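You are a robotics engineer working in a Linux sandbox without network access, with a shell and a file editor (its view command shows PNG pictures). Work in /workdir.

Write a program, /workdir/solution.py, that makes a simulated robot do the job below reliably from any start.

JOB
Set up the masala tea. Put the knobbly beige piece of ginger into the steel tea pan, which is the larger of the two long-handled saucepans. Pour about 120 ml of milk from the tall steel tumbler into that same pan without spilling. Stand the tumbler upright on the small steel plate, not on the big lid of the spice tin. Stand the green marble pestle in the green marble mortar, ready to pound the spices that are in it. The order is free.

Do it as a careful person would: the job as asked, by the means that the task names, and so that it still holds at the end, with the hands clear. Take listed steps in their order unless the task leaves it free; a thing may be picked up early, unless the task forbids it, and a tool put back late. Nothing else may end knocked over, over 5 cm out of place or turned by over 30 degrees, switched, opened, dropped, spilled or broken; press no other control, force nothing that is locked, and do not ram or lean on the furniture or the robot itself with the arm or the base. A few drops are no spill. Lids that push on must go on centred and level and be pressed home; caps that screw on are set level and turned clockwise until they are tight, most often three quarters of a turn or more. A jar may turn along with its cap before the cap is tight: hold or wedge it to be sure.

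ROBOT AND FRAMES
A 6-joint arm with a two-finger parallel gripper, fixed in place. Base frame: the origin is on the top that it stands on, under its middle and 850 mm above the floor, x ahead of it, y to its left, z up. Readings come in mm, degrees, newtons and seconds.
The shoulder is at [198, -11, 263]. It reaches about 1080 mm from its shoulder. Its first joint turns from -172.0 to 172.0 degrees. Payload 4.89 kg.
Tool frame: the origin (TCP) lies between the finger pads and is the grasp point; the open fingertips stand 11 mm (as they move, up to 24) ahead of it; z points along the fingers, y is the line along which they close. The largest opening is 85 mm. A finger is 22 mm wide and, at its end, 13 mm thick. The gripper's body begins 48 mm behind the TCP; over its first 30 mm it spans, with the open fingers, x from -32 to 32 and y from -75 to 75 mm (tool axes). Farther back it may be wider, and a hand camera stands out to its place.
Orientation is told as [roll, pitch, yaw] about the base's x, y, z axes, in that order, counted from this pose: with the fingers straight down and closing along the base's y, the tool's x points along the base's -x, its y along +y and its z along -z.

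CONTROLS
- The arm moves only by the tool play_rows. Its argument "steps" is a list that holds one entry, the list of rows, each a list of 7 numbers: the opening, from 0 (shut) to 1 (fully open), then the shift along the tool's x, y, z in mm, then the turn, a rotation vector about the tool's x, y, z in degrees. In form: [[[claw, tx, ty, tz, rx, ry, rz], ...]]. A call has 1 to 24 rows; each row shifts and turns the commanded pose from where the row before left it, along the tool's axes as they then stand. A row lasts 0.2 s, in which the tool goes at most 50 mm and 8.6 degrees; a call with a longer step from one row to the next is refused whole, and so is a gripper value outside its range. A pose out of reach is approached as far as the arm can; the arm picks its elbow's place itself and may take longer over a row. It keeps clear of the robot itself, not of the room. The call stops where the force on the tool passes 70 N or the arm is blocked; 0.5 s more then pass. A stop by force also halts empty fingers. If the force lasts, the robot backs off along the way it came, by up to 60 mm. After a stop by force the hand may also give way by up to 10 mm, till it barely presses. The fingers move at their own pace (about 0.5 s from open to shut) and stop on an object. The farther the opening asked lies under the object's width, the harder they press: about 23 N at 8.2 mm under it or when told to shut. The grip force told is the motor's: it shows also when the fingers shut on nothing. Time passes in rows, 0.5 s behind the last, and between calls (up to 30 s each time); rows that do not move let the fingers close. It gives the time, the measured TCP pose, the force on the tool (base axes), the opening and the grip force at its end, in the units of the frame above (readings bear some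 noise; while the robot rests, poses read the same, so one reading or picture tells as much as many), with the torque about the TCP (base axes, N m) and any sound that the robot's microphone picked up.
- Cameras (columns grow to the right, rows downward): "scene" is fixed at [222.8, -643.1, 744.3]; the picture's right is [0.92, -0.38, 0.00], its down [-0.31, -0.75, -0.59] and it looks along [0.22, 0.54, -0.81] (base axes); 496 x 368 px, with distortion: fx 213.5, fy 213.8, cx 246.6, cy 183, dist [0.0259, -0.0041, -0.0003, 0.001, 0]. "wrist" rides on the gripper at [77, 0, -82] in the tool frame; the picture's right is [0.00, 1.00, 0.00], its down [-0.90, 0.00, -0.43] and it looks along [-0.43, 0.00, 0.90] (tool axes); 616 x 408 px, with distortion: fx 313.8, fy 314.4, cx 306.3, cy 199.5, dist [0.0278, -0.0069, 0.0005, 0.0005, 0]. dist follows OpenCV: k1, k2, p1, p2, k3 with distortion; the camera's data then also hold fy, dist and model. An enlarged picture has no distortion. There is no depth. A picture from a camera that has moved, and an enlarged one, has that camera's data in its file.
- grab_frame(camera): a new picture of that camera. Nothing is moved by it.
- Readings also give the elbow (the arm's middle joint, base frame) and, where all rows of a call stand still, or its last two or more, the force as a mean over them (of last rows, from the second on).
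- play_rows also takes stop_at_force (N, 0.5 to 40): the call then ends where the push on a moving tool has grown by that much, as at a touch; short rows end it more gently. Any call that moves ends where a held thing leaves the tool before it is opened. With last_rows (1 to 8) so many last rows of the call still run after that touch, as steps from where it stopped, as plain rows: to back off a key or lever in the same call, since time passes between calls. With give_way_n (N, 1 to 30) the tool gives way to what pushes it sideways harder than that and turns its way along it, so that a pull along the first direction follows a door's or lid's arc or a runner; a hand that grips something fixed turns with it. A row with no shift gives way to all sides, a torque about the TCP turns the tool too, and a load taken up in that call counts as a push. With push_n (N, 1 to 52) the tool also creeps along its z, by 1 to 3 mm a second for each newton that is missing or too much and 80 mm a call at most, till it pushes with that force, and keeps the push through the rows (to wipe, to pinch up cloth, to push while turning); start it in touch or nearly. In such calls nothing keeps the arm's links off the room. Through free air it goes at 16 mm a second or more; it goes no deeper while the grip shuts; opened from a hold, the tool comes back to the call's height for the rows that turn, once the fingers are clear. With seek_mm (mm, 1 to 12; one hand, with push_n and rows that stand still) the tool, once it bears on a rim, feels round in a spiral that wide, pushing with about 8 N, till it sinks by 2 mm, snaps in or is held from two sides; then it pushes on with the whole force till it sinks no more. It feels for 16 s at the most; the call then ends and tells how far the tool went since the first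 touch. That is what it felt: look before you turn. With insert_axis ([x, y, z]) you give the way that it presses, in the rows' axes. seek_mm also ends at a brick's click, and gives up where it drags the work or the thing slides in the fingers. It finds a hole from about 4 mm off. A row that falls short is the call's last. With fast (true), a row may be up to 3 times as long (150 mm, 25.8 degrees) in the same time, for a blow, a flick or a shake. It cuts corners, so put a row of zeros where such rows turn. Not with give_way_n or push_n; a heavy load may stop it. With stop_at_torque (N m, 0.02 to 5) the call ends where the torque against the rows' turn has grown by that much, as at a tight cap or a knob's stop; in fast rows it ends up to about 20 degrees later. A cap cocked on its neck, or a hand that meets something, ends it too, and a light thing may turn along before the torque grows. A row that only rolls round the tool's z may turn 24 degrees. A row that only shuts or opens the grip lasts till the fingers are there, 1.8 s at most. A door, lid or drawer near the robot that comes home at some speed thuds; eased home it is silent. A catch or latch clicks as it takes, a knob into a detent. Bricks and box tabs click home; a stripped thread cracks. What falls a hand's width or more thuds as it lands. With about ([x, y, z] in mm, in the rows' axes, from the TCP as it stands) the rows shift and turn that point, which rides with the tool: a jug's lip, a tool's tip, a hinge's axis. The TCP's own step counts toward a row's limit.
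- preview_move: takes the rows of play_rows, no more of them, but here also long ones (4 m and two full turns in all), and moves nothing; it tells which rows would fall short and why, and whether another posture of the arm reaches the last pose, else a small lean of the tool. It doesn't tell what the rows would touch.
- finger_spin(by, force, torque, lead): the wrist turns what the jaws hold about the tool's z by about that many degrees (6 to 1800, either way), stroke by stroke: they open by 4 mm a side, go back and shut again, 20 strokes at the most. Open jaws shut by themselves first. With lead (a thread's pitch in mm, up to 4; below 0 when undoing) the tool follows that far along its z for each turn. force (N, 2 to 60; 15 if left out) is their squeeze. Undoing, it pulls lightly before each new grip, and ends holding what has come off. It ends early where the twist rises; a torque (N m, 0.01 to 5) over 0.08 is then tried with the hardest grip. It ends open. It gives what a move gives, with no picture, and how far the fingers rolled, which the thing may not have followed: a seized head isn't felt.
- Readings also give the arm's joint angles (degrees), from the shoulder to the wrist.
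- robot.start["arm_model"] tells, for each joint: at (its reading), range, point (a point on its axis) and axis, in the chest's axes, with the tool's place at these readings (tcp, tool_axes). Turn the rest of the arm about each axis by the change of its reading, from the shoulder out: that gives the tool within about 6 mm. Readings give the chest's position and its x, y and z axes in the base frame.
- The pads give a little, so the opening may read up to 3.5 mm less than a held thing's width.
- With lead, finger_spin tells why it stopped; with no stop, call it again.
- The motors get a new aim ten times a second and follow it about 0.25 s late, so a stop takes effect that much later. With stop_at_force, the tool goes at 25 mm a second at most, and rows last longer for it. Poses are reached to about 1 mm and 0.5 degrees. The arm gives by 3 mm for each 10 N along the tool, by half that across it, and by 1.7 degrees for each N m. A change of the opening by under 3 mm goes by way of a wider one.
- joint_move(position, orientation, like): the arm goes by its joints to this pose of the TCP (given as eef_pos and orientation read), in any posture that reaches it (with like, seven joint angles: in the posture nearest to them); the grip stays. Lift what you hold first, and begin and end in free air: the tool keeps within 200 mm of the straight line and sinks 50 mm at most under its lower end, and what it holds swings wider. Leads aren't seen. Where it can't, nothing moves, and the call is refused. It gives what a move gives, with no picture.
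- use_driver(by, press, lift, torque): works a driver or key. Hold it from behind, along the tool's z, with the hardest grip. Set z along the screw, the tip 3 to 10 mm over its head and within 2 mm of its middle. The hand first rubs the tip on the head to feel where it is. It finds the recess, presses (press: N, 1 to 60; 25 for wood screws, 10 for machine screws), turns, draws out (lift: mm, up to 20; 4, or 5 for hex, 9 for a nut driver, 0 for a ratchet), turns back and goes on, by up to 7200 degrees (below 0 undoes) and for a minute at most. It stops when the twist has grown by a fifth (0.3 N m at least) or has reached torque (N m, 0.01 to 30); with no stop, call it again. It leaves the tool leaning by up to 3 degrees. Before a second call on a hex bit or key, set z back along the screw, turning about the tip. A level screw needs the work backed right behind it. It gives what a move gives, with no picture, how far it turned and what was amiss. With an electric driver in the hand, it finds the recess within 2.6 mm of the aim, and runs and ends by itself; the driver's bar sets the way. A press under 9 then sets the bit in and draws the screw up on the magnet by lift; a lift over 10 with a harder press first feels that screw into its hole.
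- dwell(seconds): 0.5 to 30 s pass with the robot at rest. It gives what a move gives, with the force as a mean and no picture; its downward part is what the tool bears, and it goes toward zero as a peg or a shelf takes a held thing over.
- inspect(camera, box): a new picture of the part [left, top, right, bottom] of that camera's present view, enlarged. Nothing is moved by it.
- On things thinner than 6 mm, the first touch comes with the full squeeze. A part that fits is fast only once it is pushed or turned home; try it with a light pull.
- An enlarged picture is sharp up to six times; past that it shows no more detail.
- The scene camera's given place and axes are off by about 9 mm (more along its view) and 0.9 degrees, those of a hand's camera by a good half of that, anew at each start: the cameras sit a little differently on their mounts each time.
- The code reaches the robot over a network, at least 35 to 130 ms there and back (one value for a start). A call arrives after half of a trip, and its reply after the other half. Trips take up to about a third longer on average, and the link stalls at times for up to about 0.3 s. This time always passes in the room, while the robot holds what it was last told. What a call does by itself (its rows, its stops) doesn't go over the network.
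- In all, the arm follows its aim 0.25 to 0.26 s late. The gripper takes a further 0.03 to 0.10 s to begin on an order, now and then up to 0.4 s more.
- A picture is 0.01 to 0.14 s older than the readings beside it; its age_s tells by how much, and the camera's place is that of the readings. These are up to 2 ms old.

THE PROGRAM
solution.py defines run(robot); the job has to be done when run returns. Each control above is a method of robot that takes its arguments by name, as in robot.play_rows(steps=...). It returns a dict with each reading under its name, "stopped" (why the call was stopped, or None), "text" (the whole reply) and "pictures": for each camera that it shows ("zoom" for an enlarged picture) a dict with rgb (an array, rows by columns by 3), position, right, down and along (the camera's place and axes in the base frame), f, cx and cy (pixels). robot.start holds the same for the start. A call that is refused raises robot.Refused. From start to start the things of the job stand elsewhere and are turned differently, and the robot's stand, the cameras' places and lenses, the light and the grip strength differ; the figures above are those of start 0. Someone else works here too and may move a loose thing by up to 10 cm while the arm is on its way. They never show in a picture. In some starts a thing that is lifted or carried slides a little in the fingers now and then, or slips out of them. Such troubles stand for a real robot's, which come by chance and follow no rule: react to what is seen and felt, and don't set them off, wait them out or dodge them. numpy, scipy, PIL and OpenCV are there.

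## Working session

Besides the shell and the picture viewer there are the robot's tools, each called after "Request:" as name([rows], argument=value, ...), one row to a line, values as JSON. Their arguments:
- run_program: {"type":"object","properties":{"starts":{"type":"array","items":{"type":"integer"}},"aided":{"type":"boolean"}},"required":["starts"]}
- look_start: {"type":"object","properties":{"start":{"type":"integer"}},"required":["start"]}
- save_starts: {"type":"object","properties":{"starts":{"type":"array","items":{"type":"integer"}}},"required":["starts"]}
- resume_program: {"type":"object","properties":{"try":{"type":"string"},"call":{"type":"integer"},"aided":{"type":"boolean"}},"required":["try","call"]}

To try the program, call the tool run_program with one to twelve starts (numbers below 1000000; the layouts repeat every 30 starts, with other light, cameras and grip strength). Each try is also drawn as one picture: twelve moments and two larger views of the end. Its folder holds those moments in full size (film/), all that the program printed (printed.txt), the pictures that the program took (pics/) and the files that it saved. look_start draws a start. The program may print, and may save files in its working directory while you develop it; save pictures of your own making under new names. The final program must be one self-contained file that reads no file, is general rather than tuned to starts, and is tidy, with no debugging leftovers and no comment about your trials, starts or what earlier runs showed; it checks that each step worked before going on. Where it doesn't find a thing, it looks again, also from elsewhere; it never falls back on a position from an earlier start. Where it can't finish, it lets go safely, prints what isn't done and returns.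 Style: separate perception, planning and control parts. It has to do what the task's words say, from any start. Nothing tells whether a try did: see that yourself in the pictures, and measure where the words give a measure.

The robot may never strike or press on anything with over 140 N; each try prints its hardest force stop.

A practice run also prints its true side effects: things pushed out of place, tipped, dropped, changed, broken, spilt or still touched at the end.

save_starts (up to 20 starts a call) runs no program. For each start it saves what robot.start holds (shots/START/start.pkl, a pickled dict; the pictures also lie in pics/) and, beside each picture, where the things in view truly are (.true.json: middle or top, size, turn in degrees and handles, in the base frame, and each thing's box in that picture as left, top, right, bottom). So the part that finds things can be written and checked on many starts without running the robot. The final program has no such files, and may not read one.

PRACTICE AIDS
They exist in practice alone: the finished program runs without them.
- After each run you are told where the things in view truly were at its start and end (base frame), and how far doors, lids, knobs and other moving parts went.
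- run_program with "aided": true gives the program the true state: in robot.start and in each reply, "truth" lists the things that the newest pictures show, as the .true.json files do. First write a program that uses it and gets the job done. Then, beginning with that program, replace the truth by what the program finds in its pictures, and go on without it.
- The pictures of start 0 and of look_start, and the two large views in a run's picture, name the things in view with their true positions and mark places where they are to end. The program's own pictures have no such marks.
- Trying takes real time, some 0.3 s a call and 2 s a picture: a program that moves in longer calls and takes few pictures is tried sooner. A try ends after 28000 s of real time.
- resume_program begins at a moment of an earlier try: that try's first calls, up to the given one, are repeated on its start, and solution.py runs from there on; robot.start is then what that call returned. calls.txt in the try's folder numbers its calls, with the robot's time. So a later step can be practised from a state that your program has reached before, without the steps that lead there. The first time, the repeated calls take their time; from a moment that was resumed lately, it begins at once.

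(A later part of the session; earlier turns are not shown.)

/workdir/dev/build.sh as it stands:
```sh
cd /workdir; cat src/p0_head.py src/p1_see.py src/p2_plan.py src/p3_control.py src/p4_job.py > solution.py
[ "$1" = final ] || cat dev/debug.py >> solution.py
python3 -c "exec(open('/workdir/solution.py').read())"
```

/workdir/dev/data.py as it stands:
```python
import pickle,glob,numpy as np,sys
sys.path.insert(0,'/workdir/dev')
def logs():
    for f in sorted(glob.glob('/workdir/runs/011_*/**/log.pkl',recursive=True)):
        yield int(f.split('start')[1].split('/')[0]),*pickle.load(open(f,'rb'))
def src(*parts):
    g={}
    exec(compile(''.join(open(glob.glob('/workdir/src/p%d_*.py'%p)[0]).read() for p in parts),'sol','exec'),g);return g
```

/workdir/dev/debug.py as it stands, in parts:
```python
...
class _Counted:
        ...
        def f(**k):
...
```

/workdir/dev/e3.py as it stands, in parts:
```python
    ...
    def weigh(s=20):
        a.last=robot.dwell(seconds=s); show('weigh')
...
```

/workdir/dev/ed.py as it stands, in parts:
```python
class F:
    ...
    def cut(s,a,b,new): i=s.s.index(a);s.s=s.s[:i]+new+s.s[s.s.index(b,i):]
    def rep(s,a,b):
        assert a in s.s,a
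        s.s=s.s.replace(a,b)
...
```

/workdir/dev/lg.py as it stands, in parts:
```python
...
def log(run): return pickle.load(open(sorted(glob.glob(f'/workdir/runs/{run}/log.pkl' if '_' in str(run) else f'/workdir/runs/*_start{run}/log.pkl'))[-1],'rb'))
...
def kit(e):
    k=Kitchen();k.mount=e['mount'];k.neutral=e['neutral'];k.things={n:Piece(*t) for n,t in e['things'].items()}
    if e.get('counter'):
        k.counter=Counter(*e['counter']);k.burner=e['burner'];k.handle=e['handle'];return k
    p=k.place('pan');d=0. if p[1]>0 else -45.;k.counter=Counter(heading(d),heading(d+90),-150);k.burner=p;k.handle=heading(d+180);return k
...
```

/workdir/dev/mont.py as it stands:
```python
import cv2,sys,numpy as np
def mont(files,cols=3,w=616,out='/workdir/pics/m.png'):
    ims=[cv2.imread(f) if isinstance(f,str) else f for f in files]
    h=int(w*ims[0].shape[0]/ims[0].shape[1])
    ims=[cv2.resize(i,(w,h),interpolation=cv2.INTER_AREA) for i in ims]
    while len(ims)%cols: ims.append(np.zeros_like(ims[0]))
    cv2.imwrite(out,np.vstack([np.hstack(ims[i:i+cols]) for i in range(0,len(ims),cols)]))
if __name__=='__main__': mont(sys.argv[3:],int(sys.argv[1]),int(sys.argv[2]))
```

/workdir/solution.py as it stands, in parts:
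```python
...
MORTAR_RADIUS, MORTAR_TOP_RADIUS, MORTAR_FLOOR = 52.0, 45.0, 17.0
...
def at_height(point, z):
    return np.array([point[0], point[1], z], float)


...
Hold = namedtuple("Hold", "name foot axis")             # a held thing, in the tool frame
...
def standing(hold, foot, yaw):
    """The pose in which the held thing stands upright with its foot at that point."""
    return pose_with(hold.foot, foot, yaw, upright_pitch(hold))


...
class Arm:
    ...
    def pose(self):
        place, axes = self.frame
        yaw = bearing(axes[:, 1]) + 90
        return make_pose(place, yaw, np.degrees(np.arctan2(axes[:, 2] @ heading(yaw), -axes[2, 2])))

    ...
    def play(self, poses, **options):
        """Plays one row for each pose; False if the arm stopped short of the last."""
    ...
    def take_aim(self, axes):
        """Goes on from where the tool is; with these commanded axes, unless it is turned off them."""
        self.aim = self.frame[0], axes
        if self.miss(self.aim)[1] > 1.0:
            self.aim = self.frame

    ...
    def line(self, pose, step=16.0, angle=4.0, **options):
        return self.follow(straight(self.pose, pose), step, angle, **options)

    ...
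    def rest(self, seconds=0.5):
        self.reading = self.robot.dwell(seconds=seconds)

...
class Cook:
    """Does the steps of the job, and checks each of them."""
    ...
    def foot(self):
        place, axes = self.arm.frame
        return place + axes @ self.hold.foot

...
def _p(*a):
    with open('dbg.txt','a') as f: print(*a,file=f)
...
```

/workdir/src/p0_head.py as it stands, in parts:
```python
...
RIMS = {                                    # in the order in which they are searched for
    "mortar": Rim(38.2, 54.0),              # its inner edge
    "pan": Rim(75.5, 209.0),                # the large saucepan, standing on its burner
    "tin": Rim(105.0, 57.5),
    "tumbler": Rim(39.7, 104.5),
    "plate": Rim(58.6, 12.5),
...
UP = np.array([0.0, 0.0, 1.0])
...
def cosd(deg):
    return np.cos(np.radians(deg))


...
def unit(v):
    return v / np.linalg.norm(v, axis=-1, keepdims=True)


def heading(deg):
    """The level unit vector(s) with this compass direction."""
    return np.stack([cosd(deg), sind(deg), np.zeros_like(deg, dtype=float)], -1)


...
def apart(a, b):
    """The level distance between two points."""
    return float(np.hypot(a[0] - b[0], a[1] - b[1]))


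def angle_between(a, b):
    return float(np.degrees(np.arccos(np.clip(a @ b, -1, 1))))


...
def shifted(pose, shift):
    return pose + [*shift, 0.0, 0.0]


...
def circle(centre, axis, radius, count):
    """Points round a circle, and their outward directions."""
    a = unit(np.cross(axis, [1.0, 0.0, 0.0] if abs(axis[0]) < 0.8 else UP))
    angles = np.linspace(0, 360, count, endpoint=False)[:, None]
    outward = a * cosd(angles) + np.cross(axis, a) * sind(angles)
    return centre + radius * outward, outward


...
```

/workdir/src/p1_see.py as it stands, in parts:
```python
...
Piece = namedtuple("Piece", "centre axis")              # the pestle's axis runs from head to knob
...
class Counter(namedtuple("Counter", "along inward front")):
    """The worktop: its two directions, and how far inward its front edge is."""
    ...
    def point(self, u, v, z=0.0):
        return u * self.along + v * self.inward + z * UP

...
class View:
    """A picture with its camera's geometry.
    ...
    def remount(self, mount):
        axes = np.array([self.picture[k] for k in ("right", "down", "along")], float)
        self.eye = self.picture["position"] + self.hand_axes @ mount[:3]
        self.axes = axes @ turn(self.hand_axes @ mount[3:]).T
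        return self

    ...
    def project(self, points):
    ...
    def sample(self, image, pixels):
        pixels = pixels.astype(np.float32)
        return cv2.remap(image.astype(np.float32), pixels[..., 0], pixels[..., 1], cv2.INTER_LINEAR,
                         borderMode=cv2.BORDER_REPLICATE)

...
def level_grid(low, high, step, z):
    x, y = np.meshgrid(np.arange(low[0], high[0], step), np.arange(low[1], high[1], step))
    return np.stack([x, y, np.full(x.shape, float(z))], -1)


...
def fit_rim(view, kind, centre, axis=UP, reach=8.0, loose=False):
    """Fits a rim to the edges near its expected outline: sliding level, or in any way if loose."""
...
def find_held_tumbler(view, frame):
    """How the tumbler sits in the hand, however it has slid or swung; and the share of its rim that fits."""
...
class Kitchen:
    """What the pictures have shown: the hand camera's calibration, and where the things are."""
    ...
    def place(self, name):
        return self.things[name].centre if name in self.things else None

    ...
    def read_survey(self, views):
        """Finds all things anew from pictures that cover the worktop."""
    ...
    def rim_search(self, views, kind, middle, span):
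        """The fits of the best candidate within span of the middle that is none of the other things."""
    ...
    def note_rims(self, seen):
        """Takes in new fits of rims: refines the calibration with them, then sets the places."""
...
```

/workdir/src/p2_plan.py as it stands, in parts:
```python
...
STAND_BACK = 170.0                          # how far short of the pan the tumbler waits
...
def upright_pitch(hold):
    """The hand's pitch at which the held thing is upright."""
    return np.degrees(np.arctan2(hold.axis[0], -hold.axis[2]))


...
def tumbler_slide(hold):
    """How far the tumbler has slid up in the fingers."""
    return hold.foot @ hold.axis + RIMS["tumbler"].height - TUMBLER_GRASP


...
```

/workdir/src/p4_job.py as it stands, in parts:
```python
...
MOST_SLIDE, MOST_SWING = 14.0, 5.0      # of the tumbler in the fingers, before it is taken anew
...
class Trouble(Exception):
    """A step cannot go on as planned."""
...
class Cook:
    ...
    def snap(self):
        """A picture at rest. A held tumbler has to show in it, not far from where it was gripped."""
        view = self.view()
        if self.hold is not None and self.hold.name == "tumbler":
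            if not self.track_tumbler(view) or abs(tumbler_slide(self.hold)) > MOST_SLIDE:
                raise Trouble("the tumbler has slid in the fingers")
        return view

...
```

```bash
cd /workdir; cat src/p3_control.py; cat dev/ed.py dev/lg.py dev/t_pan.py dev/t_held.py dev/x_rub2.py; ls; ls runs 2>/dev/null | tail -20
```

```text
# ======================================================================================
# Control: rows for the arm, the grip, weighing and pictures
# ======================================================================================

MOST_ROWS = 24


class Arm:
    """Plays paths of hand poses, and keeps the latest readings."""

    def __init__(self, robot):
        self.robot = robot
        self.reading = robot.start
        self.opening = MAX_OPENING
        self.aim = self.frame

    @property
    def frame(self):
        """The tool's measured place and axes."""
        axes = Rotation.from_euler("xyz", self.reading["orientation"], degrees=True).as_matrix()
        return np.array(self.reading["eef_pos"], float), axes @ FINGERS_DOWN

    @property
    def pose(self):
        place, axes = self.frame
        yaw = bearing(axes[:, 1]) + 90
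        return make_pose(place, yaw, np.degrees(np.arctan2(axes[:, 2] @ heading(yaw), -axes[2, 2])))

    @property
    def width(self):
        return self.reading["width"]

    def rows(self, poses):
        """The commanded frames from the present one through these poses, and the rows between them."""
        aims = [self.aim] + [(pose[:3], pose_axes(pose)) for pose in poses]
        rows = [[self.opening / MAX_OPENING, *axes.T @ (new_place - place),
                 *Rotation.from_matrix(axes.T @ new_axes).as_rotvec(degrees=True)]
                for (place, axes), (new_place, new_axes) in zip(aims, aims[1:])]
        return aims, np.array(rows).tolist()

    def reaches(self, path):
        """Whether the robot's own preview finds nothing in the way of this path."""
        poses = path[np.linspace(0, len(path) - 1, min(len(path), MOST_ROWS)).round().astype(int)]
        return "would fall short" not in self.robot.preview_move(steps=[self.rows(poses)[1]])

    def play(self, poses, **options):
        """Plays one row for each pose; False if the arm stopped short of the last."""
        for first in range(0, len(poses), MOST_ROWS):
            aims, rows = self.rows(poses[first:first + MOST_ROWS])
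            self.reading = self.robot.play_rows(steps=[rows], **options)
            self.aim, stopped = aims[-1], self.reading["stopped"]
            if stopped or self.miss(self.aim).max() > 2:
                self.rest()
                distance, angle = self.miss(self.aim)
                self.take_aim(min(aims, key=lambda aim: self.miss(aim) @ [1, 3])[1])
                if stopped or distance > 20 or angle > 5:
                    return False
        return True

    def miss(self, aim):
        """How far the tool is from a frame: the distance and the angle."""
        place, axes = self.frame
        return np.array([np.linalg.norm(place - aim[0]), np.degrees(Rotation.from_matrix(axes.T @ aim[1]).magnitude())])

    def take_aim(self, axes):
        """Goes on from where the tool is; with these commanded axes, unless it is turned off them."""
        self.aim = self.frame[0], axes
        if self.miss(self.aim)[1] > 1.0:
            self.aim = self.frame

    def follow(self, path, step=36.0, angle=6.0, **options):
        """Follows a path of close poses, easing in and out, by at most step and angle a row."""
        path = np.array(path)
        path[:, 3] = np.unwrap(path[:, 3], period=360)
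        change = np.diff(path, axis=0)
        joints = np.nan_to_num(np.abs(np.diff(solve_arm(path)[0], axis=0))).max(1)
        cost = np.max([np.linalg.norm(change[:, :3], axis=1) / step,
                       np.linalg.norm(change[:, 3:], axis=1) / angle, joints / 10], 0)
        cost = np.concatenate([[0], np.cumsum(cost + 1e-9)])
        count = int(np.ceil(cost[-1] + 1.4))
        calls = -(-count // MOST_ROWS)
        pace = np.ones((calls, -(-count // calls) + (calls > 1)))[:, :MOST_ROWS]
        pace[:, [0, -1]] = 0.4
        marks = np.cumsum(pace) / pace.sum() * cost[-1]
        poses = np.column_stack([np.interp(marks, cost, column) for column in path.T])
        return all(self.play(part, **options) for part in np.split(poses, calls))

    def line(self, pose, step=16.0, angle=4.0, **options):
        return self.follow(straight(self.pose, pose), step, angle, **options)

    def settle(self, pose):
        """Comes to rest and takes out what is left of the error to a pose just moved to."""
        self.rest()
        if np.linalg.norm(self.frame[0] - pose[:3]) > 0.7:
            self.take_aim(self.aim[1])
            self.play([pose, pose])

    def rest(self, seconds=0.5):
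        self.reading = self.robot.dwell(seconds=seconds)

    def grip(self, opening, gently=False):
        """Sets the opening, at once or in small steps."""
        count = max(int(abs(opening - self.width) / 3.3), 1) if gently else 1
        steps = np.clip(np.linspace(self.width, opening, count + 1)[1:] / MAX_OPENING, 0, 1)
        self.opening = opening
        self.reading = self.robot.play_rows(steps=[[[step] + [0.0] * 6 for step in steps.tolist()]])

    def weigh(self):
        """The downward load on the tool, as a mean over a minute."""
        loads = []
        for _ in range(2):
            self.rest(30.0)
            loads.append(-self.reading["mean force"][2])
        return np.mean(loads)

    def picture(self, camera="wrist"):
        self.reading = {**self.reading, **self.robot.grab_frame(camera=camera)}
        return self.reading["pictures"][camera]

class F:
    def __init__(s,n): s.p='/workdir/src/'+{0:'p0_head',1:'p1_see',2:'p2_plan',3:'p3_control',4:'p4_job'}[n]+'.py' if isinstance(n,int) else n;s.s=open(s.p).read()
    def cut(s,a,b,new): i=s.s.index(a);s.s=s.s[:i]+new+s.s[s.s.index(b,i):]
    def rep(s,a,b):
        assert a in s.s,a
        s.s=s.s.replace(a,b)
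    def __enter__(s): return s
    def __exit__(s,t,*a):
        if t is None: open(s.p,'w').write(s.s)
import sys,pickle,glob;sys.path.insert(0,'/workdir/dev')
from data import *
import cv2
from mont import mont
globals().update(src(0,1,2))
np.set_printoptions(precision=1,suppress=True,linewidth=200)
def log(run): return pickle.load(open(sorted(glob.glob(f'/workdir/runs/{run}/log.pkl' if '_' in str(run) else f'/workdir/runs/*_start{run}/log.pkl'))[-1],'rb'))
def view(e): return View(e['pic'],e['frame'][1],e['mount'],e['neutral'])
def bgr(e,g=0.8): return cv2.cvtColor(((np.asarray(e['pic']['rgb'])/255.)**g*255).astype(np.uint8),cv2.COLOR_RGB2BGR)
def kit(e):
    k=Kitchen();k.mount=e['mount'];k.neutral=e['neutral'];k.things={n:Piece(*t) for n,t in e['things'].items()}
    if e.get('counter'):
        k.counter=Counter(*e['counter']);k.burner=e['burner'];k.handle=e['handle'];return k
    p=k.place('pan');d=0. if p[1]>0 else -45.;k.counter=Counter(heading(d),heading(d+90),-150);k.burner=p;k.handle=heading(d+180);return k
if __name__=='__main__':
    ims=[]
    for a in sys.argv[1:]:
        if ':' in a: r,a=a.split(':');L=log(r)
        im=bgr(L[int(a)]);cv2.putText(im,f'{r}:{a}',(5,20),0,.6,(0,255,255),2);ims.append(im)
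    mont(ims,3 if len(ims)!=4 else 2,616 if len(ims)<=6 else 500)
import sys;sys.path.insert(0,'/workdir/dev')
from lg import *
L=log(sys.argv[1]);idx=[int(a) for a in sys.argv[2:]]
e=L[idx[-1]];V=[View(L[i]['pic'],L[i]['frame'][1],np.zeros(6),e['neutral']) for i in idx]
k=Kitchen();k.counter=Counter(*e['counter']);k.neutral=e['neutral']
for kind in ('pan','tin'):
    middle=k.counter.point(650,k.counter.front+330);grid=level_grid(middle[:2]-620,middle[:2]+620,2.,RIMS[kind].height)
    allowed=k.counter.holds(grid,-30)
    S=np.array([ndimage.maximum_filter(ring_scores(v,kind,grid,2.),7) for v in V])
    for p in search_rim(V,kind,grid,2.,allowed):
        c=np.round((p-grid[0,0])/2).astype(int)
        print(kind,p,S[:,c[1],c[0]].round(2).tolist(),[round(fit_rim(v,kind,p,reach=12.).support,2) if v.shows(p,8) else None for v in V])
    if kind=='pan':
        p=np.array([826.,-516,209]);c=np.round((p-grid[0,0])/2).astype(int)
        print('true',S[:,c[1],c[0]].round(2).tolist(),[(round(fit_rim(v,kind,p,reach=12.).support,2),fit_rim(v,kind,p,reach=12.).centre) if v.shows(p,8) else None for v in V])
import sys,time;sys.path.insert(0,'/workdir/dev')
from lg import *
E=[]
for r in ('019_start121','019_start123','019_start141'):
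    for i,e in enumerate(log(r)):
        if 'truth' not in e or i%2: continue
        t=time.time();h,s=find_held_tumbler(view(e),e['frame']);P,A=e['frame'];T=e['truth']
        mid=A.T@(np.array(T['centre'])-P);err=h.foot+52.6*h.axis-mid
        tilt=angle_between(A@h.axis,UP)
        E.append((*err[[0,2]],tilt-T['tilt'] if T['tilt']>15 else np.nan,s))
        if s<.7 or np.abs(err[[0,2]]).max()>2.5 or (T['tilt']>15 and abs(tilt-T['tilt'])>1.6): print(r,i,mid,err,f'tilt {tilt:.1f} {T["tilt"]} s{s:.2f} t{time.time()-t:.1f}')
E=np.array(E);print(len(E),np.nanmean(E,0)*10,np.nanstd(E,0)*10)
for r,I in (('018_start120',(18,19,21,22)),('018_start121',(21,23,24,25,37)),('018_start122',(27,28,31,32,33,34)),('018_start148',(23,)),('016_start92',(22,23,26,30))):
    L=log(r)
    for i in I:
        e=L[i];h,s=find_held_tumbler(view(e),e['frame']);print(r,i,h.foot+52.6*h.axis,f'{upright_pitch(h):.1f} {s:.2f}')

def _run(robot):
    c=Cook(robot);a=c.arm;a.opening=0.
    mortar=np.array([345.3,-424.6,54.]);foot=np.array([342.4,-411.9,21.14]);P,A=a.frame
    yaw=a.pose[3];c.hold=Hold('pestle',A.T@(foot-P),A.T@UP)
    middle=at_height(mortar,MORTAR_FLOOR)
    def rub(target):
        foot=c.foot()
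        points=np.linspace(foot,at_height(target,foot[2]),int(apart(foot,target)/STEP)+2)[1:]
        for k in range(0,len(points),CH):
            a.take_aim(a.aim[1]);z=c.foot()[2]
            aims,rows=a.rows([standing(c.hold,at_height(p,z),yaw) for p in points[k:k+CH]])
            a.reading=robot.play_rows(steps=[rows],push_n=PUSH,insert_axis=(a.frame[1].T@-UP).tolist(),**OPT)
            _p('   ',c.foot()-middle,np.array(a.reading['wrist_force']),a.reading['stopped'])
            if a.reading['stopped']: break
        a.rest();a.take_aim(a.aim[1])
        _p('rub',c.foot()-middle,np.array(a.reading['mean force']))
    first=True
    for ahead in (0,6,-6):
        m=middle+ahead*heading(yaw);side=END*heading(yaw+90)
        if not first:
            a.line(shifted(a.pose,8*UP),4.)
            a.line(standing(c.hold,m+side+14*UP,yaw),3.,stop_at_force=3.)
            c.touch_down(MORTAR_FLOOR-5)
        first=False
        for end in (-side,side,-side,0*side): rub(m+end)
    a.take_aim(a.aim[1]);a.line(shifted(a.pose,10*UP))
dev
pics
runs
shots
solution.py
src
src_v13
src_v17
start0
tab.py
018_start122
018_start123
018_start141
018_start148
019_start121
019_start122
019_start123
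019_start141
020_start141
021_start141
022_start141
023_start141
024_start150
024_start151
024_start152
024_start154
024_start155
024_start157
025_start157
026_start157
```

```bash
cd /workdir; ls runs/024_start151; grep -ril bruis runs | head; cat runs/024_start151/dbg.txt | tail -40; sed -n 285,312p runs/024_start151/calls.txt | cut -c1-220
```

```text
calls.txt
dbg.txt
film
film.png
log.pkl
pics
printed.txt
solution.py
runs/026_start157/solution.py
runs/024_start152/solution.py
runs/024_start154/solution.py
runs/025_start157/solution.py
runs/024_start150/solution.py
runs/024_start150/log.pkl
runs/024_start155/solution.py
runs/024_start151/solution.py
runs/024_start157/solution.py
   dwell [   1.     0.  -185.1]
[205] weigh 183.6 [41.9 80. ]
[207] find_held_tumbler hold foot[-66.8  -0.   16.9] up79.7 0.88 pic32 w71.3
   dwell [   1.     0.  -181.1]
   dwell [   1.    -4.9 -183.1]
[212] weigh 182.1 [-24.2  51.9]
[214] find_held_tumbler hold foot[-67.5  -0.   15.2] up79.9 0.84 pic33 w71.3
[214] confirm pan True [ 826.4 -515.   209. ] az0 el90 pic33
[218] find_held_tumbler hold foot[-67.7  -0.   16.7] up79.2 0.84 pic34 w71.3
   dwell [   4.     3.  -168.2]
   dwell [   4.    -3.  -163.3]
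[226] weigh 165.8 [-24.5  51.9]
   dwell [  -3.     4.  -168.2]
   dwell [   1.     1.  -159.3]
[228] weigh 163.8 [-24.5  51.9]
[228] pour_once extra 0.0 poured 118 left 80
[231] miss [3.2 0.4] [ 305.1 -318.5   93.2   55.3   51.1]
[233] find_held_tumbler hold foot[-66.5  -0.   19.1] up78.1 0.88 pic35 w71.3
[233] confirm plate True [ 415.8 -155.4   12.5] az0 el90 pic35
[237] find_held_tumbler hold foot[-66.6  -0.   19. ] up78.1 0.89 pic36 w71.3
[241] touch_down 4.20 [ 417.3 -157.4]
[243] stand_tumbler True
[247] confirm tumbler True [ 415.  -155.   108.5] az0 el90 pic37
[252] confirm plate True [ 416.8 -153.7   12.5] az0 el90 pic38
[252] tumbler_on_plate True
[269] survey dir-44.7 -149 h136 mortar [ 474.2 -441.6]; pan [ 827.4 -515.7]; tin [586.8 -20.5]; tumbler [ 417.4 -157.8]; plate [ 416.8 -153.9]; cup [ 480.7 -275.3]; pestle [ 364.3 -534.8] 162
[273] confirm pestle True [ 363.1 -534.9   15.4] az163 el0 pic43
[278] confirm pestle True [ 363.8 -535.2   15.4] az162 el0 pic44
[285] take pestle [ 339.5 -527.6   27.2  -17.4   42. ] w29.7 hold foot[49.1  0.3 59.3] up-47.9
[289] confirm mortar True [ 473.9 -440.9   54. ] az0 el90 pic45
[295] touch_down 55.03 [ 509.9 -469.8]
[300] touch_down 21.18 [ 465.7 -453.4]
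[303] rub 21.60
[306] rub 21.30
[309] rub 17.81
[311] rub 17.12
[311] bed_pestle True
[319] confirm mortar True [ 473.9 -442.7   54. ] az0 el90 pic46
[323] find_pestle_in_mortar [ 473.9 -441.2   68.5] az0 el90 0.04 pic47 w84.8
[323] pestle_stands True
285 1029.9 s play_rows
286 1030.1 s preview_move
287 1032.8 s play_rows
288 1033.9 s dwell
289 1033.9 s grab_frame
290 1034.2 s preview_move
291 1037.9 s play_rows
292 1041.7 s play_rows
293 1047.0 s play_rows
294 1048.7 s play_rows
295 1049.7 s dwell
296 1050.9 s play_rows
297 1052.4 s play_rows
298 1056.0 s play_rows
299 1060.0 s play_rows
300 1061.0 s dwell
301 1066.2 s play_rows
302 1067.2 s dwell
303 1068.3 s dwell
304 1072.8 s play_rows
305 1073.8 s dwell
306 1074.9 s dwell
307 1080.5 s play_rows
308 1081.5 s dwell
309 1082.5 s dwell
310 1085.3 s play_rows
311 1086.3 s dwell
312 1087.9 s play_rows
```

```bash
cd /workdir/dev; cat > e40.py <<'EOF'
from ed import F
with F(1) as f:
    f.rep("np.arange(48.0, 100.0, 3.0), np.arange(18.0, 76.0, 1.5),","np.arange(48.0, 100.0, 3.0), np.arange(4.5, 80.0, 1.5),")
    f.rep('''def calibrate(sightings, mount):''','''def evidence(fits):
    """How much the (view, fit) pairs of one rim speak for it."""
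    return sum(fit.support ** 3 for _, fit in fits)


def calibrate(sightings, mount):''')
    f.cut('''        known, self.things = self.things, {}
        seen = {}''','''        if self.burner is None:
            self.counter''','''        if not self.sightings:              # a first pass, to calibrate the camera roughly
            self.read_rims(views)
            self.sightings = []
        self.read_rims(views)
''')
    f.rep('''    def rim_fits(self, views, kind, guess, reach=12.0):''','''    def read_rims(self, views):
        """Finds each round thing where it was, or else wherever it fits clearly better."""
        known, self.things = self.things, {}
        seen = {}
        for kind in RIMS:
            fits = self.rim_fits(views, kind, known[kind].centre) if kind in known else []
            if evidence(fits) < 1.2:
                rival = self.rim_search(views, kind, self.counter.point(650, self.counter.front + 330), 620)
                fits = rival if evidence(rival) > 1.3 * evidence(fits) else fits
            if fits:
                seen[kind] = fits
                self.things[kind] = Piece(np.median([fit.centre for _, fit in fits], axis=0), UP)
        self.note_rims(seen)
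        for view in views:
            view.remount(self.mount)

    def rim_fits(self, views, kind, guess, reach=12.0):''')
    f.rep("return max(candidates, key=lambda fits: sum(fit.support ** 3 for _, fit in fits), default=[])","return max(candidates, key=evidence, default=[])")
with F(2) as f:
    f.rep("TUMBLER_GRASP = 36.0 ","TUMBLER_GRASP = 48.0 ")
    f.rep('"""From the side, well above the milk\'s weight, with the palm just clear of the rim."""','"""From the side, above the milk\'s weight, yet with room for the tumbler to slide in the fingers."""')
    f.rep("rise = 14 + (RIMS[\"tumbler\"].height + 10) * cosd(min(tilt + 5, 90))","rise = 14 + (RIMS[\"tumbler\"].height + 10) * cosd(min(tilt + 5, 90)) + 1.7 * max(40 - tilt, 0)")
    f.rep("pan - STAND_BACK * heading(yaw) + 20 * UP, yaw","pan - STAND_BACK * heading(yaw), yaw")
with F(4) as f:
    f.rep("MOST_SLIDE, MOST_SWING = 14.0, 5.0      # of the tumbler in the fingers, before it is taken anew",
          "MOST_SLIDE = 20.0                       # of the tumbler in the fingers, before it is taken anew\nPOURING_SLIDE, POURING_SWING = 12.0, 5.0    # the same before a pour")
    f.rep("shifted(path[-1], 25 * UP) if","shifted(path[-1], 40 * UP) if")
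    f.rep('''        if abs(upright_pitch(self.hold) - self.taken_from[1][-1, 4]) > MOST_SWING:
            raise Trouble("the tumbler has swung in the fingers")
''','''        swing = upright_pitch(self.hold) - self.taken_from[1][-1, 4]
        if abs(swing) > POURING_SWING or abs(tumbler_slide(self.hold)) > POURING_SLIDE:
            raise Trouble("the tumbler has shifted in the fingers")
''')
    f.rep('''        milk.held.append(self.arm.weigh())
        self.snap()
''','''        load = self.arm.weigh()
        self.snap()
        milk.held.append(load)
''')
EOF
python3 e40.py; cd ..; cat dev/t_sv2.py; cat dev/t_plan.py
```

```text
import sys;sys.argv=['x','0'];sys.path.insert(0,'/workdir/dev')
from t_plan import *
def fake(pose):
    A=pose_axes(pose);eye=pose[:3]+A@CAMERA_IN_HAND
    pic=dict(rgb=np.zeros((408,616,3),np.uint8)+50,f=314,cx=306,cy=200,position=eye,right=A@[0,1,0],down=A@[-.902,0,-.43],along=A@[-.43,0,.902])
    return View(pic,neutral=np.ones(3))
def free(v,P):
    px=v.project(P);fing=(px[:,1]>235)&(np.abs(px[:,0]-306)>125)&(np.abs(px[:,0]-306)<190+(px[:,1]-235)*1.3)
    return v.inside(px,6)&~fing
seen=set()
for i in range(30):
    k=kitchen(i);c=k.counter;p=k.place('pan');key=(int(p@c.along),int(p@c.inward+150))
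    if key in seen: continue
    seen.add(key);al,inw=bearing(c.along),bearing(c.inward);K=Kitchen();K.counter=c
    for aside in (0,30,-30):
        o=[]
        for u, v, z, distance, yaw, slant in ((510, 350,0, 560, al + 180, 0), (560, 90,0, 560, inw, 0),(900, 300,0, 560, al + 180, -18), (860, 220,0, 560, al + 40, 15),(890,270,0,580,al+35,22),(900,280,0,590,al+30,24)):
            t=c.point(u+aside,c.front+v,z);P=rank(Room(K),view_options(Room(K),t,distance,yaw+aside,slant,None,True),hand_shape(85))[0][0];V=fake(P)
            strip=np.array([c.point(a,c.front+b) for a in range(700,1101,50) for b in (20,70,120,160)])
            o.append(f"{free(V,circle(p,UP,75.5,40)[0]).mean():.2f}/{free(V,circle(k.place('tin'),UP,105,40)[0]).mean():.2f}/{free(V,strip).mean():.2f} g{Room(k).clearance(P[None],hand_shape(85))[0]:.0f} y{wrap(P[3]-yaw-aside):.0f} p{P[4]-25.5-slant:.0f}")
        print(i,key,aside,' | '.join(o))
import sys,json,time;sys.path.insert(0,'/workdir/dev')
from data import *
globals().update(src(0,1,2))
np.set_printoptions(precision=0,suppress=True,linewidth=200)
def kitchen(i):
    T={x['name']:x for x in json.load(open(f'/workdir/shots/{i}/pics/000_scene.true.json'))['things']}
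    k=Kitchen();p=T['steel tea pan'];b=np.array(p['centre'])-78*heading(p['yaw']);d=0. if b[1]>0 else -45.
    k.counter=Counter(heading(d),heading(d+90),-150);k.burner=at_height(b,209);k.handle=heading(p['yaw'])
    k.things['pan']=Piece(k.burner,UP)
    for n,m in(('tumbler','tall steel tumbler'),('plate','small steel plate'),('mortar','marble mortar')): k.things[n]=Piece(at_height(T[m]['centre'],RIMS[n].height),UP)
    k.things['ginger']=Piece(at_height(T['ginger piece']['centre'],7),heading(T['ginger piece']['yaw']))
    k.things['pestle']=Piece(at_height(T['marble pestle']['centre'],15.4),heading(T['marble pestle']['yaw']))
    k.things['cup']=Piece(k.stove_point(-440,-30)+30.5*UP,UP);k.things['tin']=Piece(k.stove_point(-510,185)+57*UP,UP)
    return k
def hold_of(name,pose,foot,axis):
    A=pose_axes(pose);return Hold(name,A.T@(foot-pose[:3]),A.T@axis)
def choose(room,start,opts,shape,rr=None,rs=None):
    return next(ways_to(rr or room,start,rank(room,opts,shape),shape if rs is None else rs),None)
def sim(k,say=print):
    st=dict(pose=make_pose((161,-408,438),180,0));out=[]
    def go(tag,opts,shape,without=(),held=(),rs=None):
        r=choose(Room(k,without+held),st['pose'],opts,shape,Room(k,held),rs)
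        if r is None: out.append(f'{tag} FAIL');return None
        path,route=r;J=solve_arm(path)[0]
        out.append(f"{tag} z{path[-1,2]:.0f} y{wrap(path[-1,3]):.0f} p{path[-1,4]:.0f} g{Room(k,without+held).clearance(path,shape).min():.0f}/{Room(k,held).clearance(route,shape if rs is None else rs).min():.0f} e{J[:,2].min():.0f}"+(f' z{path[-1,2]:.0f}' if tag=='rel' else ''))
        st['pose']=path[0];return path
    def look(n,hold=None,w=85):
        r=choose(Room(k,(hold.name,) if hold else ()),st['pose'],view_options(Room(k,(n,)),k.place(n),250 if hold is None else 300,st['pose'][3],hold=hold),hand_shape(w,hold))
        if r is None: out.append('look %s FAIL'%n)
        else: st['pose']=r[0][0]
    def shove(n,gr,w):
        R=Room(k,(n,));th=k.things[n]
        if rank(R,gr(th,True),hand_shape(w),ROOM_TO_GRASP): return
        P=plan_shove(R,k.counter,n,th,hand_shape(w));r=next(ways_to(Room(k),st['pose'],P,hand_shape(w)),None)
        if r is None: out.append(n+' noshove');return
        p=r[0];way=at_height(p[-2]-p[4],0);k.things[n]=Piece(th.centre+way-(n=='ginger')*16*unit(way),th.axis);st['pose']=p[-1]
        out.append(f"SHOVE {n} p{p[4,4]:.0f} d{np.linalg.norm(way):.0f} a{wrap(bearing(way)-bearing(th.axis)):.0f} g{R.clearance(p,hand_shape(w)).min():.0f}")
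    look('pan');look('ginger');shove('ginger',ginger_grasps,46)
    p=go('gin',ginger_grasps(k.things['ginger']),hand_shape(46),('ginger',))
    if p is not None:
        h=hold_of('ginger',p[-1],k.place('ginger'),UP);st['pose']=p[0]
        go('rel',ginger_releases(k.place('pan'),h),hand_shape(36,h),(),('ginger',));del k.things['ginger']
    look('tumbler')
    p=go('tum',tumbler_grasps(k.things['tumbler']),hand_shape(85),('tumbler',))
    if p is not None:
        h=hold_of('tumbler',p[-1],at_height(k.place('tumbler'),0),UP);st['pose']=shifted(p[-1],40*UP);del k.things['tumbler']
        q=go('pour',pour_options(h,k.place('pan'),74),hand_shape(71,h))
        if q is not None: out[-1]+=' a%.0f'%((q[-1,:3]+pose_axes(q[-1])@lip_of(h)-k.place('pan'))@heading(q[1,3]))
        look('plate',h,71)
        q=go('plate',stand_options(h,at_height(k.place('plate'),2),45),hand_shape(85),rs=hand_shape(72,h))
        if q is not None: st['pose']=q[-1]
        k.things['tumbler']=Piece(at_height(k.place('plate'),106),UP)
    look('pestle');shove('pestle',pestle_grasps,39);pe=k.things['pestle']
    p=go('pes',pestle_grasps(pe),hand_shape(39),('pestle',))
    if p is not None:
        out[-1]+=' s%.0f'%((p[-1,:3]-pe.centre)@pe.axis);h=hold_of('pestle',p[-1],pe.centre-50.5*pe.axis,pe.axis);del k.things['pestle'];look('mortar',h,30)
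        go('mor',bed_options(h,k.place('mortar')),hand_shape(44),rs=hand_shape(30,h))
    return out
def jolt(k,rng):
    n=rng.choice(['ginger','tumbler','plate','mortar','pestle']);R={'ginger':15,'tumbler':42,'plate':60,'mortar':54,'pestle':52}[n]
    for _ in range(100):
        c=k.place(n)+rng.uniform(40,100)*heading(rng.uniform(0,360))
        if Room(k,(n,)).distance(at_height(c,8))>R+8 and k.counter.holds(c,R*.6):
            k.things[n]=Piece(c,turn([0,0,rng.uniform(-30,30)])@k.things[n].axis);return n
if __name__=='__main__':
  rng=np.random.default_rng(int(sys.argv[1]))
  for i in range(30):
    t=time.time();k=kitchen(i);n=jolt(k,rng) if int(sys.argv[1]) else '';o=' | '.join(sim(k))
    if 'FAIL' in o or 'noshove' in o or (not n and ('SHOVE' in o or i in(0,28) or len(sys.argv)>2)): print(i,n,o,round(time.time()-t))
```

```bash
cd /workdir; export OMP_NUM_THREADS=1 OPENBLAS_NUM_THREADS=1; cat > dev/t_sv3.py <<'EOF'
import sys,time;sys.path.insert(0,'/workdir/dev')
from lg import *
for run in sys.argv[1:]:
    L=log(run);n=next(i for i,e in enumerate(L) if e['things'])
    e=L[n-1];V=[View(L[i]['pic'],L[i]['frame'][1],np.zeros(6),e['neutral']) for i in range(n)]
    k=Kitchen();k.counter=Counter(*e['counter']);k.neutral=e['neutral'];t=time.time();k.read_survey(V)
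    print(run,n,round(time.time()-t),'s mount',k.mount,'final',L[-1]['mount'],'\n   ','; '.join(f'{a} {b.centre[:2]}'+(f' d{apart(b.centre,L[n]["things"][a][0]):.0f}' if a in L[n]['things'] else '') for a,b in k.things.items()),flush=True)
EOF
(python3 dev/t_plan.py 0 > /tmp/plan.txt 2>&1 &) ; python3 dev/t_sv3.py 024_start150 024_start151 024_start152 024_start154 024_start155 024_start157 018_start122 018_start123 018_start148; cat > /tmp/th.py <<'EOF'
import sys,time;sys.path.insert(0,'/workdir/dev')
from lg import *
for r,I in (('024_start157',(17,18,19,27)),('024_start150',(155,156,157)),('018_start120',(18,19,21,22)),('018_start122',(27,28,31,32,33,34))):
    L=log(r)
    for i in I:
        e=L[i];h,s=find_held_tumbler(view(e),e['frame']);print(r,i,h.foot+52.6*h.axis,f'slide {tumbler_slide(h):.1f} {upright_pitch(h):.1f} {s:.2f} w{e["width"]}')
EOF
python3 /tmp/th.py; cat /tmp/plan.txt
```

```text
024_start150 6 27 s mount [-5.6 -0.3  8.6 -0.5 -0.1 -0.2] final [-6.7  1.3  8.  -0.3  0.1 -0.1] 
    mortar [ 403.3 -486.6] d0; pan [ 827.7 -516.5] d510; tin [587.6 -20.6] d211; tumbler [ 355.3 -353.9] d0; plate [ 325.9 -156. ] d0; cup [639.1  33. ] d0; pestle [ 460.6 -600. ] d0; ginger [ 544.4 -734.4] d0
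024_start151 6 18 s mount [-4.4 -3.3 -1.1 -0.4 -0.2 -0. ] final [-4.1 -3.5 -0.8 -0.4 -0.3 -0.1] 
    mortar [ 474.2 -441.4] d0; pan [ 826.8 -515.7] d0; tin [587.  -20.2] d0; tumbler [ 373.8 -341.2] d0; plate [ 417.1 -154.1] d0; cup [ 480.7 -275.4] d0; pestle [ 363.5 -534.5] d0; ginger [ 614.2 -775.4] d0
024_start152 6 20 s mount [ 6.4 -2.9 -5.1 -0.   0.3  0.3] final [ 8.4 -2.9 -5.8 -0.   0.2  0.3] 
    mortar [ 438.5 -381.8] d0; pan [ 827.1 -515.7] d0; tin [586.8 -21.6] d0; tumbler [ 206.8 -289.4] d0; plate [ 442.7 -142. ] d0; cup [ 480.5 -276. ] d0; pestle [ 512.8 -456.8] d0; ginger [ 490.9 -608.1] d1
024_start154 6 19 s mount [-6.8 -3.8  4.3  0.3  0.7 -0.5] final [-6.2 -4.1  4.8  0.2  0.6 -0.5] 
    mortar [ 725.5 -110.4] d0; pan [950.7 220.7] d0; tin [430.7 401.2] d0; tumbler [366.7  12.2] d0; plate [261.4 201.9] d0; cup [535.8 145.7] d0; pestle [763.3  33.7] d0; ginger [599.1 -47.8] d0
024_start155 6 18 s mount [-3.9  0.6 -5.7  0.4 -0.4 -0. ] final [-4.8 -0.  -5.9  0.3 -0.3 -0.1] 
    mortar [ 516.4 -458. ] d0; pan [ 827.5 -515.9] d0; tin [587.2 -20.6] d0; tumbler [ 179.3 -289.9] d0; plate [ 409.  -185.4] d0; cup [ 480.9 -275.7] d0; pestle [ 440.  -574.8] d0; ginger [ 679.6 -766.8] d0
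024_start157 6 20 s mount [ 2.4 -0.1 -9.6 -0.1 -0.1 -0.2] final [ 2.1 -0.3 -9.5 -0.1 -0.1 -0.2] 
    mortar [ 495.5 -493.4] d0; pan [ 826.3 -516. ] d0; tin [585.3 -21.3] d0; tumbler [ 364.8 -345.5] d0; plate [ 304.8 -119.2] d0; cup [ 479.3 -276.2] d0; pestle [ 563.5 -514.1] d0; ginger [ 461.3 -644.2] d0
024_start157 17 [-4.9  0.  28.1] slide -13.3 62.8 0.39 w85.0
024_start157 18 [-39.3   0.    8.4] slide -36.3 80.9 0.96 w74.9
024_start157 19 [-39.5   0.    8.8] slide -36.5 80.8 0.94 w74.9
024_start157 27 [-0.9  0.   5.1] slide 0.5 59.5 0.34 w75.0
024_start150 155 [-15.9   0.    9.4] slide -13.4 79.8 0.91 w70.7
024_start150 156 [-42.3   0.   12.5] slide -39.9 80.3 0.81 w75.2
024_start150 157 [-41.6   0.   12.5] slide -39.2 80.3 0.91 w75.2Traceback (most recent call last):
  File "/workdir/dev/t_sv3.py", line 4, in <module>
    L=log(run);n=next(i for i,e in enumerate(L) if e['things'])
  File "/workdir/dev/lg.py", line 7, in log
    def log(run): return pickle.load(open(sorted(glob.glob(f'/workdir/runs/{run}/log.pkl' if '_' in str(run) else f'/workdir/runs/*_start{run}/log.pkl'))[-1],'rb'))
                                          ~~~~~~~~~~~~~~~~~~~~~~~~~~~~~~~~~~~~~~~~~~~~~~~~~~~~~~~~~~~~~~~~~~~~~~~~~~~~~~~~~~~~~~~~~~~~~~~~~~~~~~~~~~~~~~~^^^^
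IndexError: list index out of range
Traceback (most recent call last):
  File "/tmp/th.py", line 4, in <module>
    L=log(r)
  File "/workdir/dev/lg.py", line 7, in log
    def log(run): return pickle.load(open(sorted(glob.glob(f'/workdir/runs/{run}/log.pkl' if '_' in str(run) else f'/workdir/runs/*_start{run}/log.pkl'))[-1],'rb'))
                                          ~~~~~~~~~~~~~~~~~~~~~~~~~~~~~~~~~~~~~~~~~~~~~~~~~~~~~~~~~~~~~~~~~~~~~~~~~~~~~~~~~~~~~~~~~~~~~~~~~~~~~~~~~~~~~~~^^^^
IndexError: list index out of range
```

```bash
cd /workdir; export OMP_NUM_THREADS=1; cat /tmp/plan.txt; ls runs/018_start122 runs/018_start141; df -h /workdir | tail -1; cat > dev/t_sp.py <<'EOF'
import sys,re;sys.path.insert(0,'/workdir/dev')
from lg import *
ims=[]
for run in ('024_start151','024_start152','024_start154','024_start155','024_start157','024_start150'):
    L=log(run);P=[int(m.group(1)) for m in re.finditer(r'confirm mortar True.*pic(\d+)',open(f'/workdir/runs/{run}/dbg.txt').read())]
    i=[i for i in P if L[i]['hold']][0];e=L[i];v=view(e);k=kit(e);m=fit_rim(v,'mortar',k.place('mortar')).centre
    g=level_grid(m[:2]-45,m[:2]+45,0.2,20.);px=v.project(g)
    im=np.stack([v.sample(v.rgb[...,c]/v.neutral[c],px) for c in (2,1,0)],-1);im=(np.clip(im/np.percentile(im,99),0,1)**.8*255).astype(np.uint8).copy()
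    for r in (10,20,30): cv2.circle(im,(225,225),r*5,(0,0,255),1)
    cv2.putText(im,f'{run[-3:]} {angle_between(unit(v.eye-m),UP):.0f}deg {np.linalg.norm(v.eye-m):.0f}',(5,20),0,.6,(0,255,255),2);ims.append(im)
mont(ims,3,450)
EOF
python3 dev/t_sp.py
```

```text
runs/018_start122:
calls.txt
dbg.txt
film.png
printed.txt
solution.py

runs/018_start141:
calls.txt
dbg.txt
film.png
log.pkl
printed.txt
solution.py
/dev/vda        252G  2.5G   79G   3% /
```

View /workdir/pics/m.png

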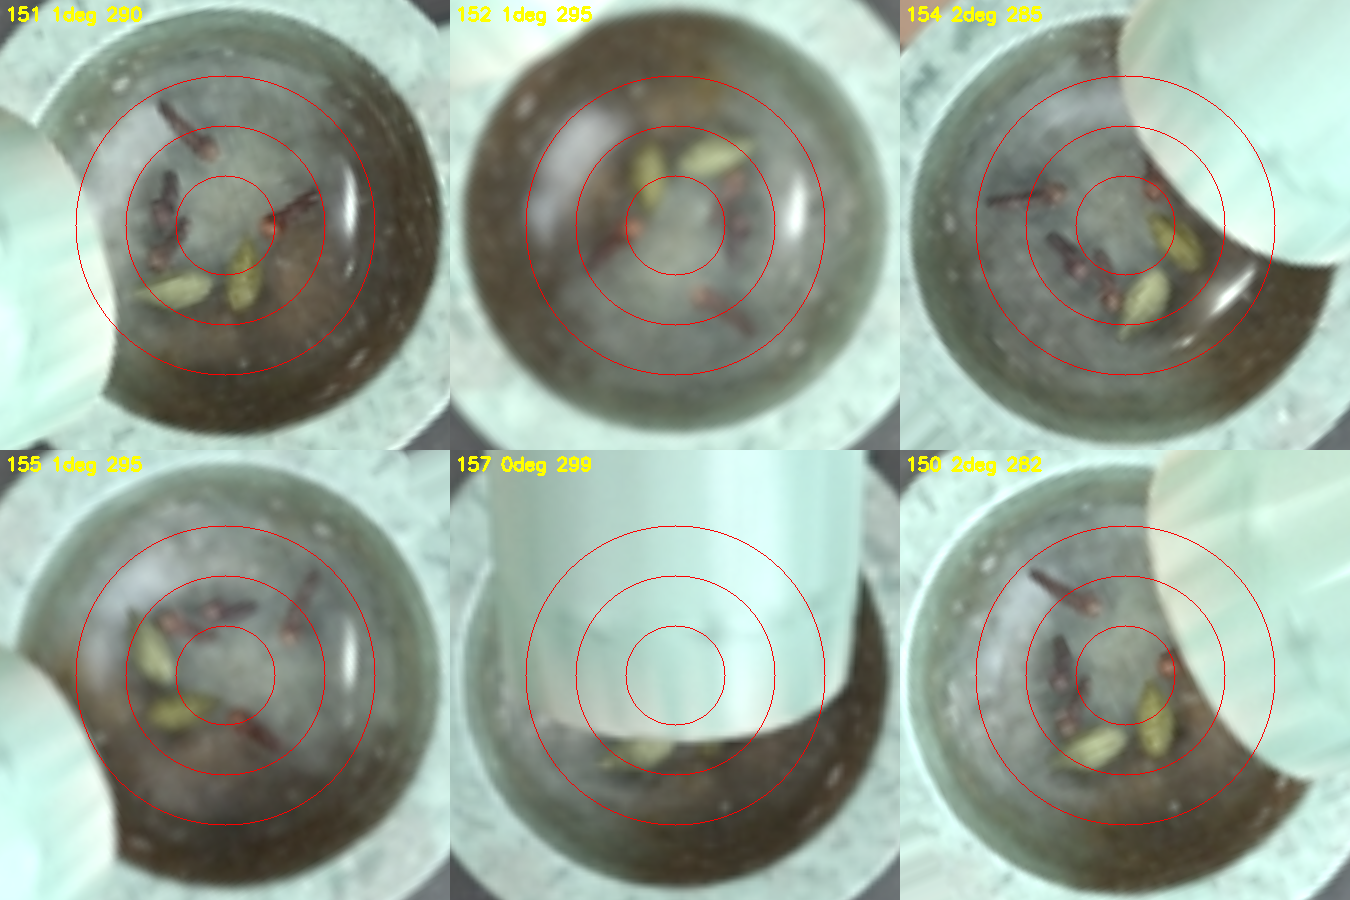

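```bash
cd /workdir; cat /tmp/plan.txt; cat > dev/x_press.py <<'EOF'

def _run(robot):
    c=Cook(robot);a=c.arm;a.opening=0.
    mortar=np.array([473.9,-440.9,54.]);foot=mortar+12*UP;P,A=a.frame
    yaw=a.pose[3];c.hold=Hold('pestle',A.T@(foot-P),A.T@UP)
    middle=at_height(mortar,MORTAR_FLOOR)
    a.line(standing(c.hold,middle+[5,12,12],yaw),3.,stop_at_force=3.)
    a.rest(3.);f0=np.array(a.reading['mean force']);_p('tare',f0)
    for k in range(60):
        a.play([shifted(standing(c.hold,middle+[5,12,8-0.25*k],yaw),0*UP)]);a.rest(1.)
        f=np.array(a.reading['mean force'])-f0;print(k,np.round(c.foot()-middle,2).tolist(),f)
        if f[2]>FORCE: break
    a.rest(3.);print('held',np.round(c.foot()-middle,2).tolist(),np.array(a.reading['mean force'])-f0)
    a.take_aim(a.aim[1]);a.line(shifted(a.pose,10*UP))
EOF
sh dev/build.sh; (echo; echo FORCE=9; cat dev/x_press.py) >> solution.py
```

```text
0  gin z25 y-157 p0 g66/59 e38 | rel z187 y0 p25 g14/48 e37 z187 | tum z56 y36 p70 g8/37 e109 | pour z274 y-24 p-4 g24/39 e25 a-20 | plate z99 y72 p70 g35/34 e115 | pes z28 y156 p35 g59/49 e39 s25 | mor z156 y144 p-55 g23/20 e129 6
1  SHOVE ginger p-30 d116 a-179 g54 | gin z25 y125 p0 g54/59 e48 | rel z187 y0 p25 g14/48 e37 z187 | tum z56 y42 p80 g33/37 e98 | pour z274 y-24 p6 g20/32 e35 a9 | plate z82 y60 p80 g25/34 e114 | pes z27 y-17 p42 g72/39 e123 s25 | mor z166 y78 p-48 g22/20 e116 7
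3  gin z26 y7 p8 g19/37 e38 | rel z189 y-15 p25 g16/31 e41 z189 | tum z56 y78 p80 g91/48 e88 | pour z274 y-24 p6 g20/60 e35 a9 | plate z82 y90 p80 g26/33 e112 | SHOVE pestle p21 d65 a-0 g3 | pes z28 y91 p28 g34/43 e34 s25 | mor z145 y-114 p-62 g24/20 e36 9
5  SHOVE ginger p38 d116 a90 g27 | gin z25 y-126 p0 g57/55 e32 | rel z187 y0 p25 g14/48 e37 z187 | tum z56 y108 p80 g61/42 e80 | pour z274 y-24 p6 g20/26 e35 a9 | plate z82 y78 p80 g23/34 e94 | pes z27 y-26 p42 g47/39 e114 s25 | mor z166 y84 p-48 g22/20 e110 5
7  gin z25 y-100 p0 g71/59 e74 | rel z187 y0 p25 g14/48 e37 z187 | tum z56 y48 p80 g71/35 e92 | pour z274 y-24 p6 g20/60 e35 a9 | plate z82 y90 p80 g26/34 e107 | SHOVE pestle p21 d65 a-0 g3 | pes z28 y91 p28 g34/43 e34 s25 | mor z145 y-114 p-62 g24/20 e36 8
8  gin z25 y109 p0 g45/59 e71 | rel z187 y0 p25 g14/31 e37 z187 | tum z56 y42 p80 g78/37 e94 | pour z274 y-24 p6 g20/60 e35 a9 | plate z82 y72 p80 g26/34 e110 | SHOVE pestle p21 d65 a-0 g3 | pes z28 y91 p28 g34/43 e34 s25 | mor z145 y-114 p-62 g24/20 e36 9
12  SHOVE ginger p-38 d116 a-107 g12 | gin z25 y-60 p0 g41/39 e27 | rel z187 y30 p25 g14/40 e45 z187 | tum z56 y102 p80 g82/38 e116 | pour z274 y24 p6 g17/56 e34 a18 | plate z82 y120 p80 g26/34 e116 | pes z27 y-158 p42 g46/49 e40 s25 | mor z166 y144 p-48 g22/20 e118 6
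13  SHOVE ginger p-30 d116 a-90 g55 | gin z25 y-144 p0 g84/59 e49 | rel z187 y0 p25 g14/48 e37 z187 | tum z56 y48 p80 g29/35 e93 | pour z274 y-24 p6 g20/57 e35 a9 | plate z82 y72 p80 g26/34 e136 | pes z28 y28 p28 g12/34 e99 s25 | mor z145 y90 p-62 g24/20 e120 6
16  gin z25 y25 p0 g11/32 e114 | rel z187 y0 p25 g14/34 e37 z187 | tum z56 y114 p80 g70/41 e79 | pour z274 y-24 p6 g20/32 e35 a9 | plate z82 y90 p80 g26/33 e88 | SHOVE pestle p21 d65 a-0 g3 | pes z28 y91 p28 g34/43 e34 s25 | mor z145 y-114 p-62 g24/20 e36 9
24  SHOVE ginger p-38 d116 a106 g12 | gin z25 y-158 p0 g40/39 e34 | rel z187 y0 p25 g14/47 e37 z187 | tum z56 y138 p80 g36/43 e82 | pour z274 y-24 p6 g20/58 e35 a9 | plate z82 y66 p80 g26/33 e114 | pes z28 y135 p28 g75/49 e42 s25 | mor z145 y-120 p-62 g24/20 e48 6
25  SHOVE ginger p-38 d116 a16 g15 | gin z25 y128 p0 g21/47 e38 | rel z187 y0 p25 g14/46 e37 z187 | tum z56 y96 p80 g64/43 e78 | pour z274 y-24 p6 g20/41 e35 a9 | plate z82 y66 p80 g20/34 e109 | pes z27 y133 p42 g16/21 e46 s25 | mor z166 y0 p-48 g22/20 e46 6
28  gin z25 y112 p0 g35/59 e70 | rel z187 y0 p25 g14/39 e37 z187 | tum z56 y54 p80 g43/34 e78 | pour z274 y-24 p6 g20/60 e35 a9 | plate z82 y72 p80 g26/34 e106 | pes z27 y-121 p42 g13/18 e94 s31 | mor z172 y0 p-48 g28/20 e53 17
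```

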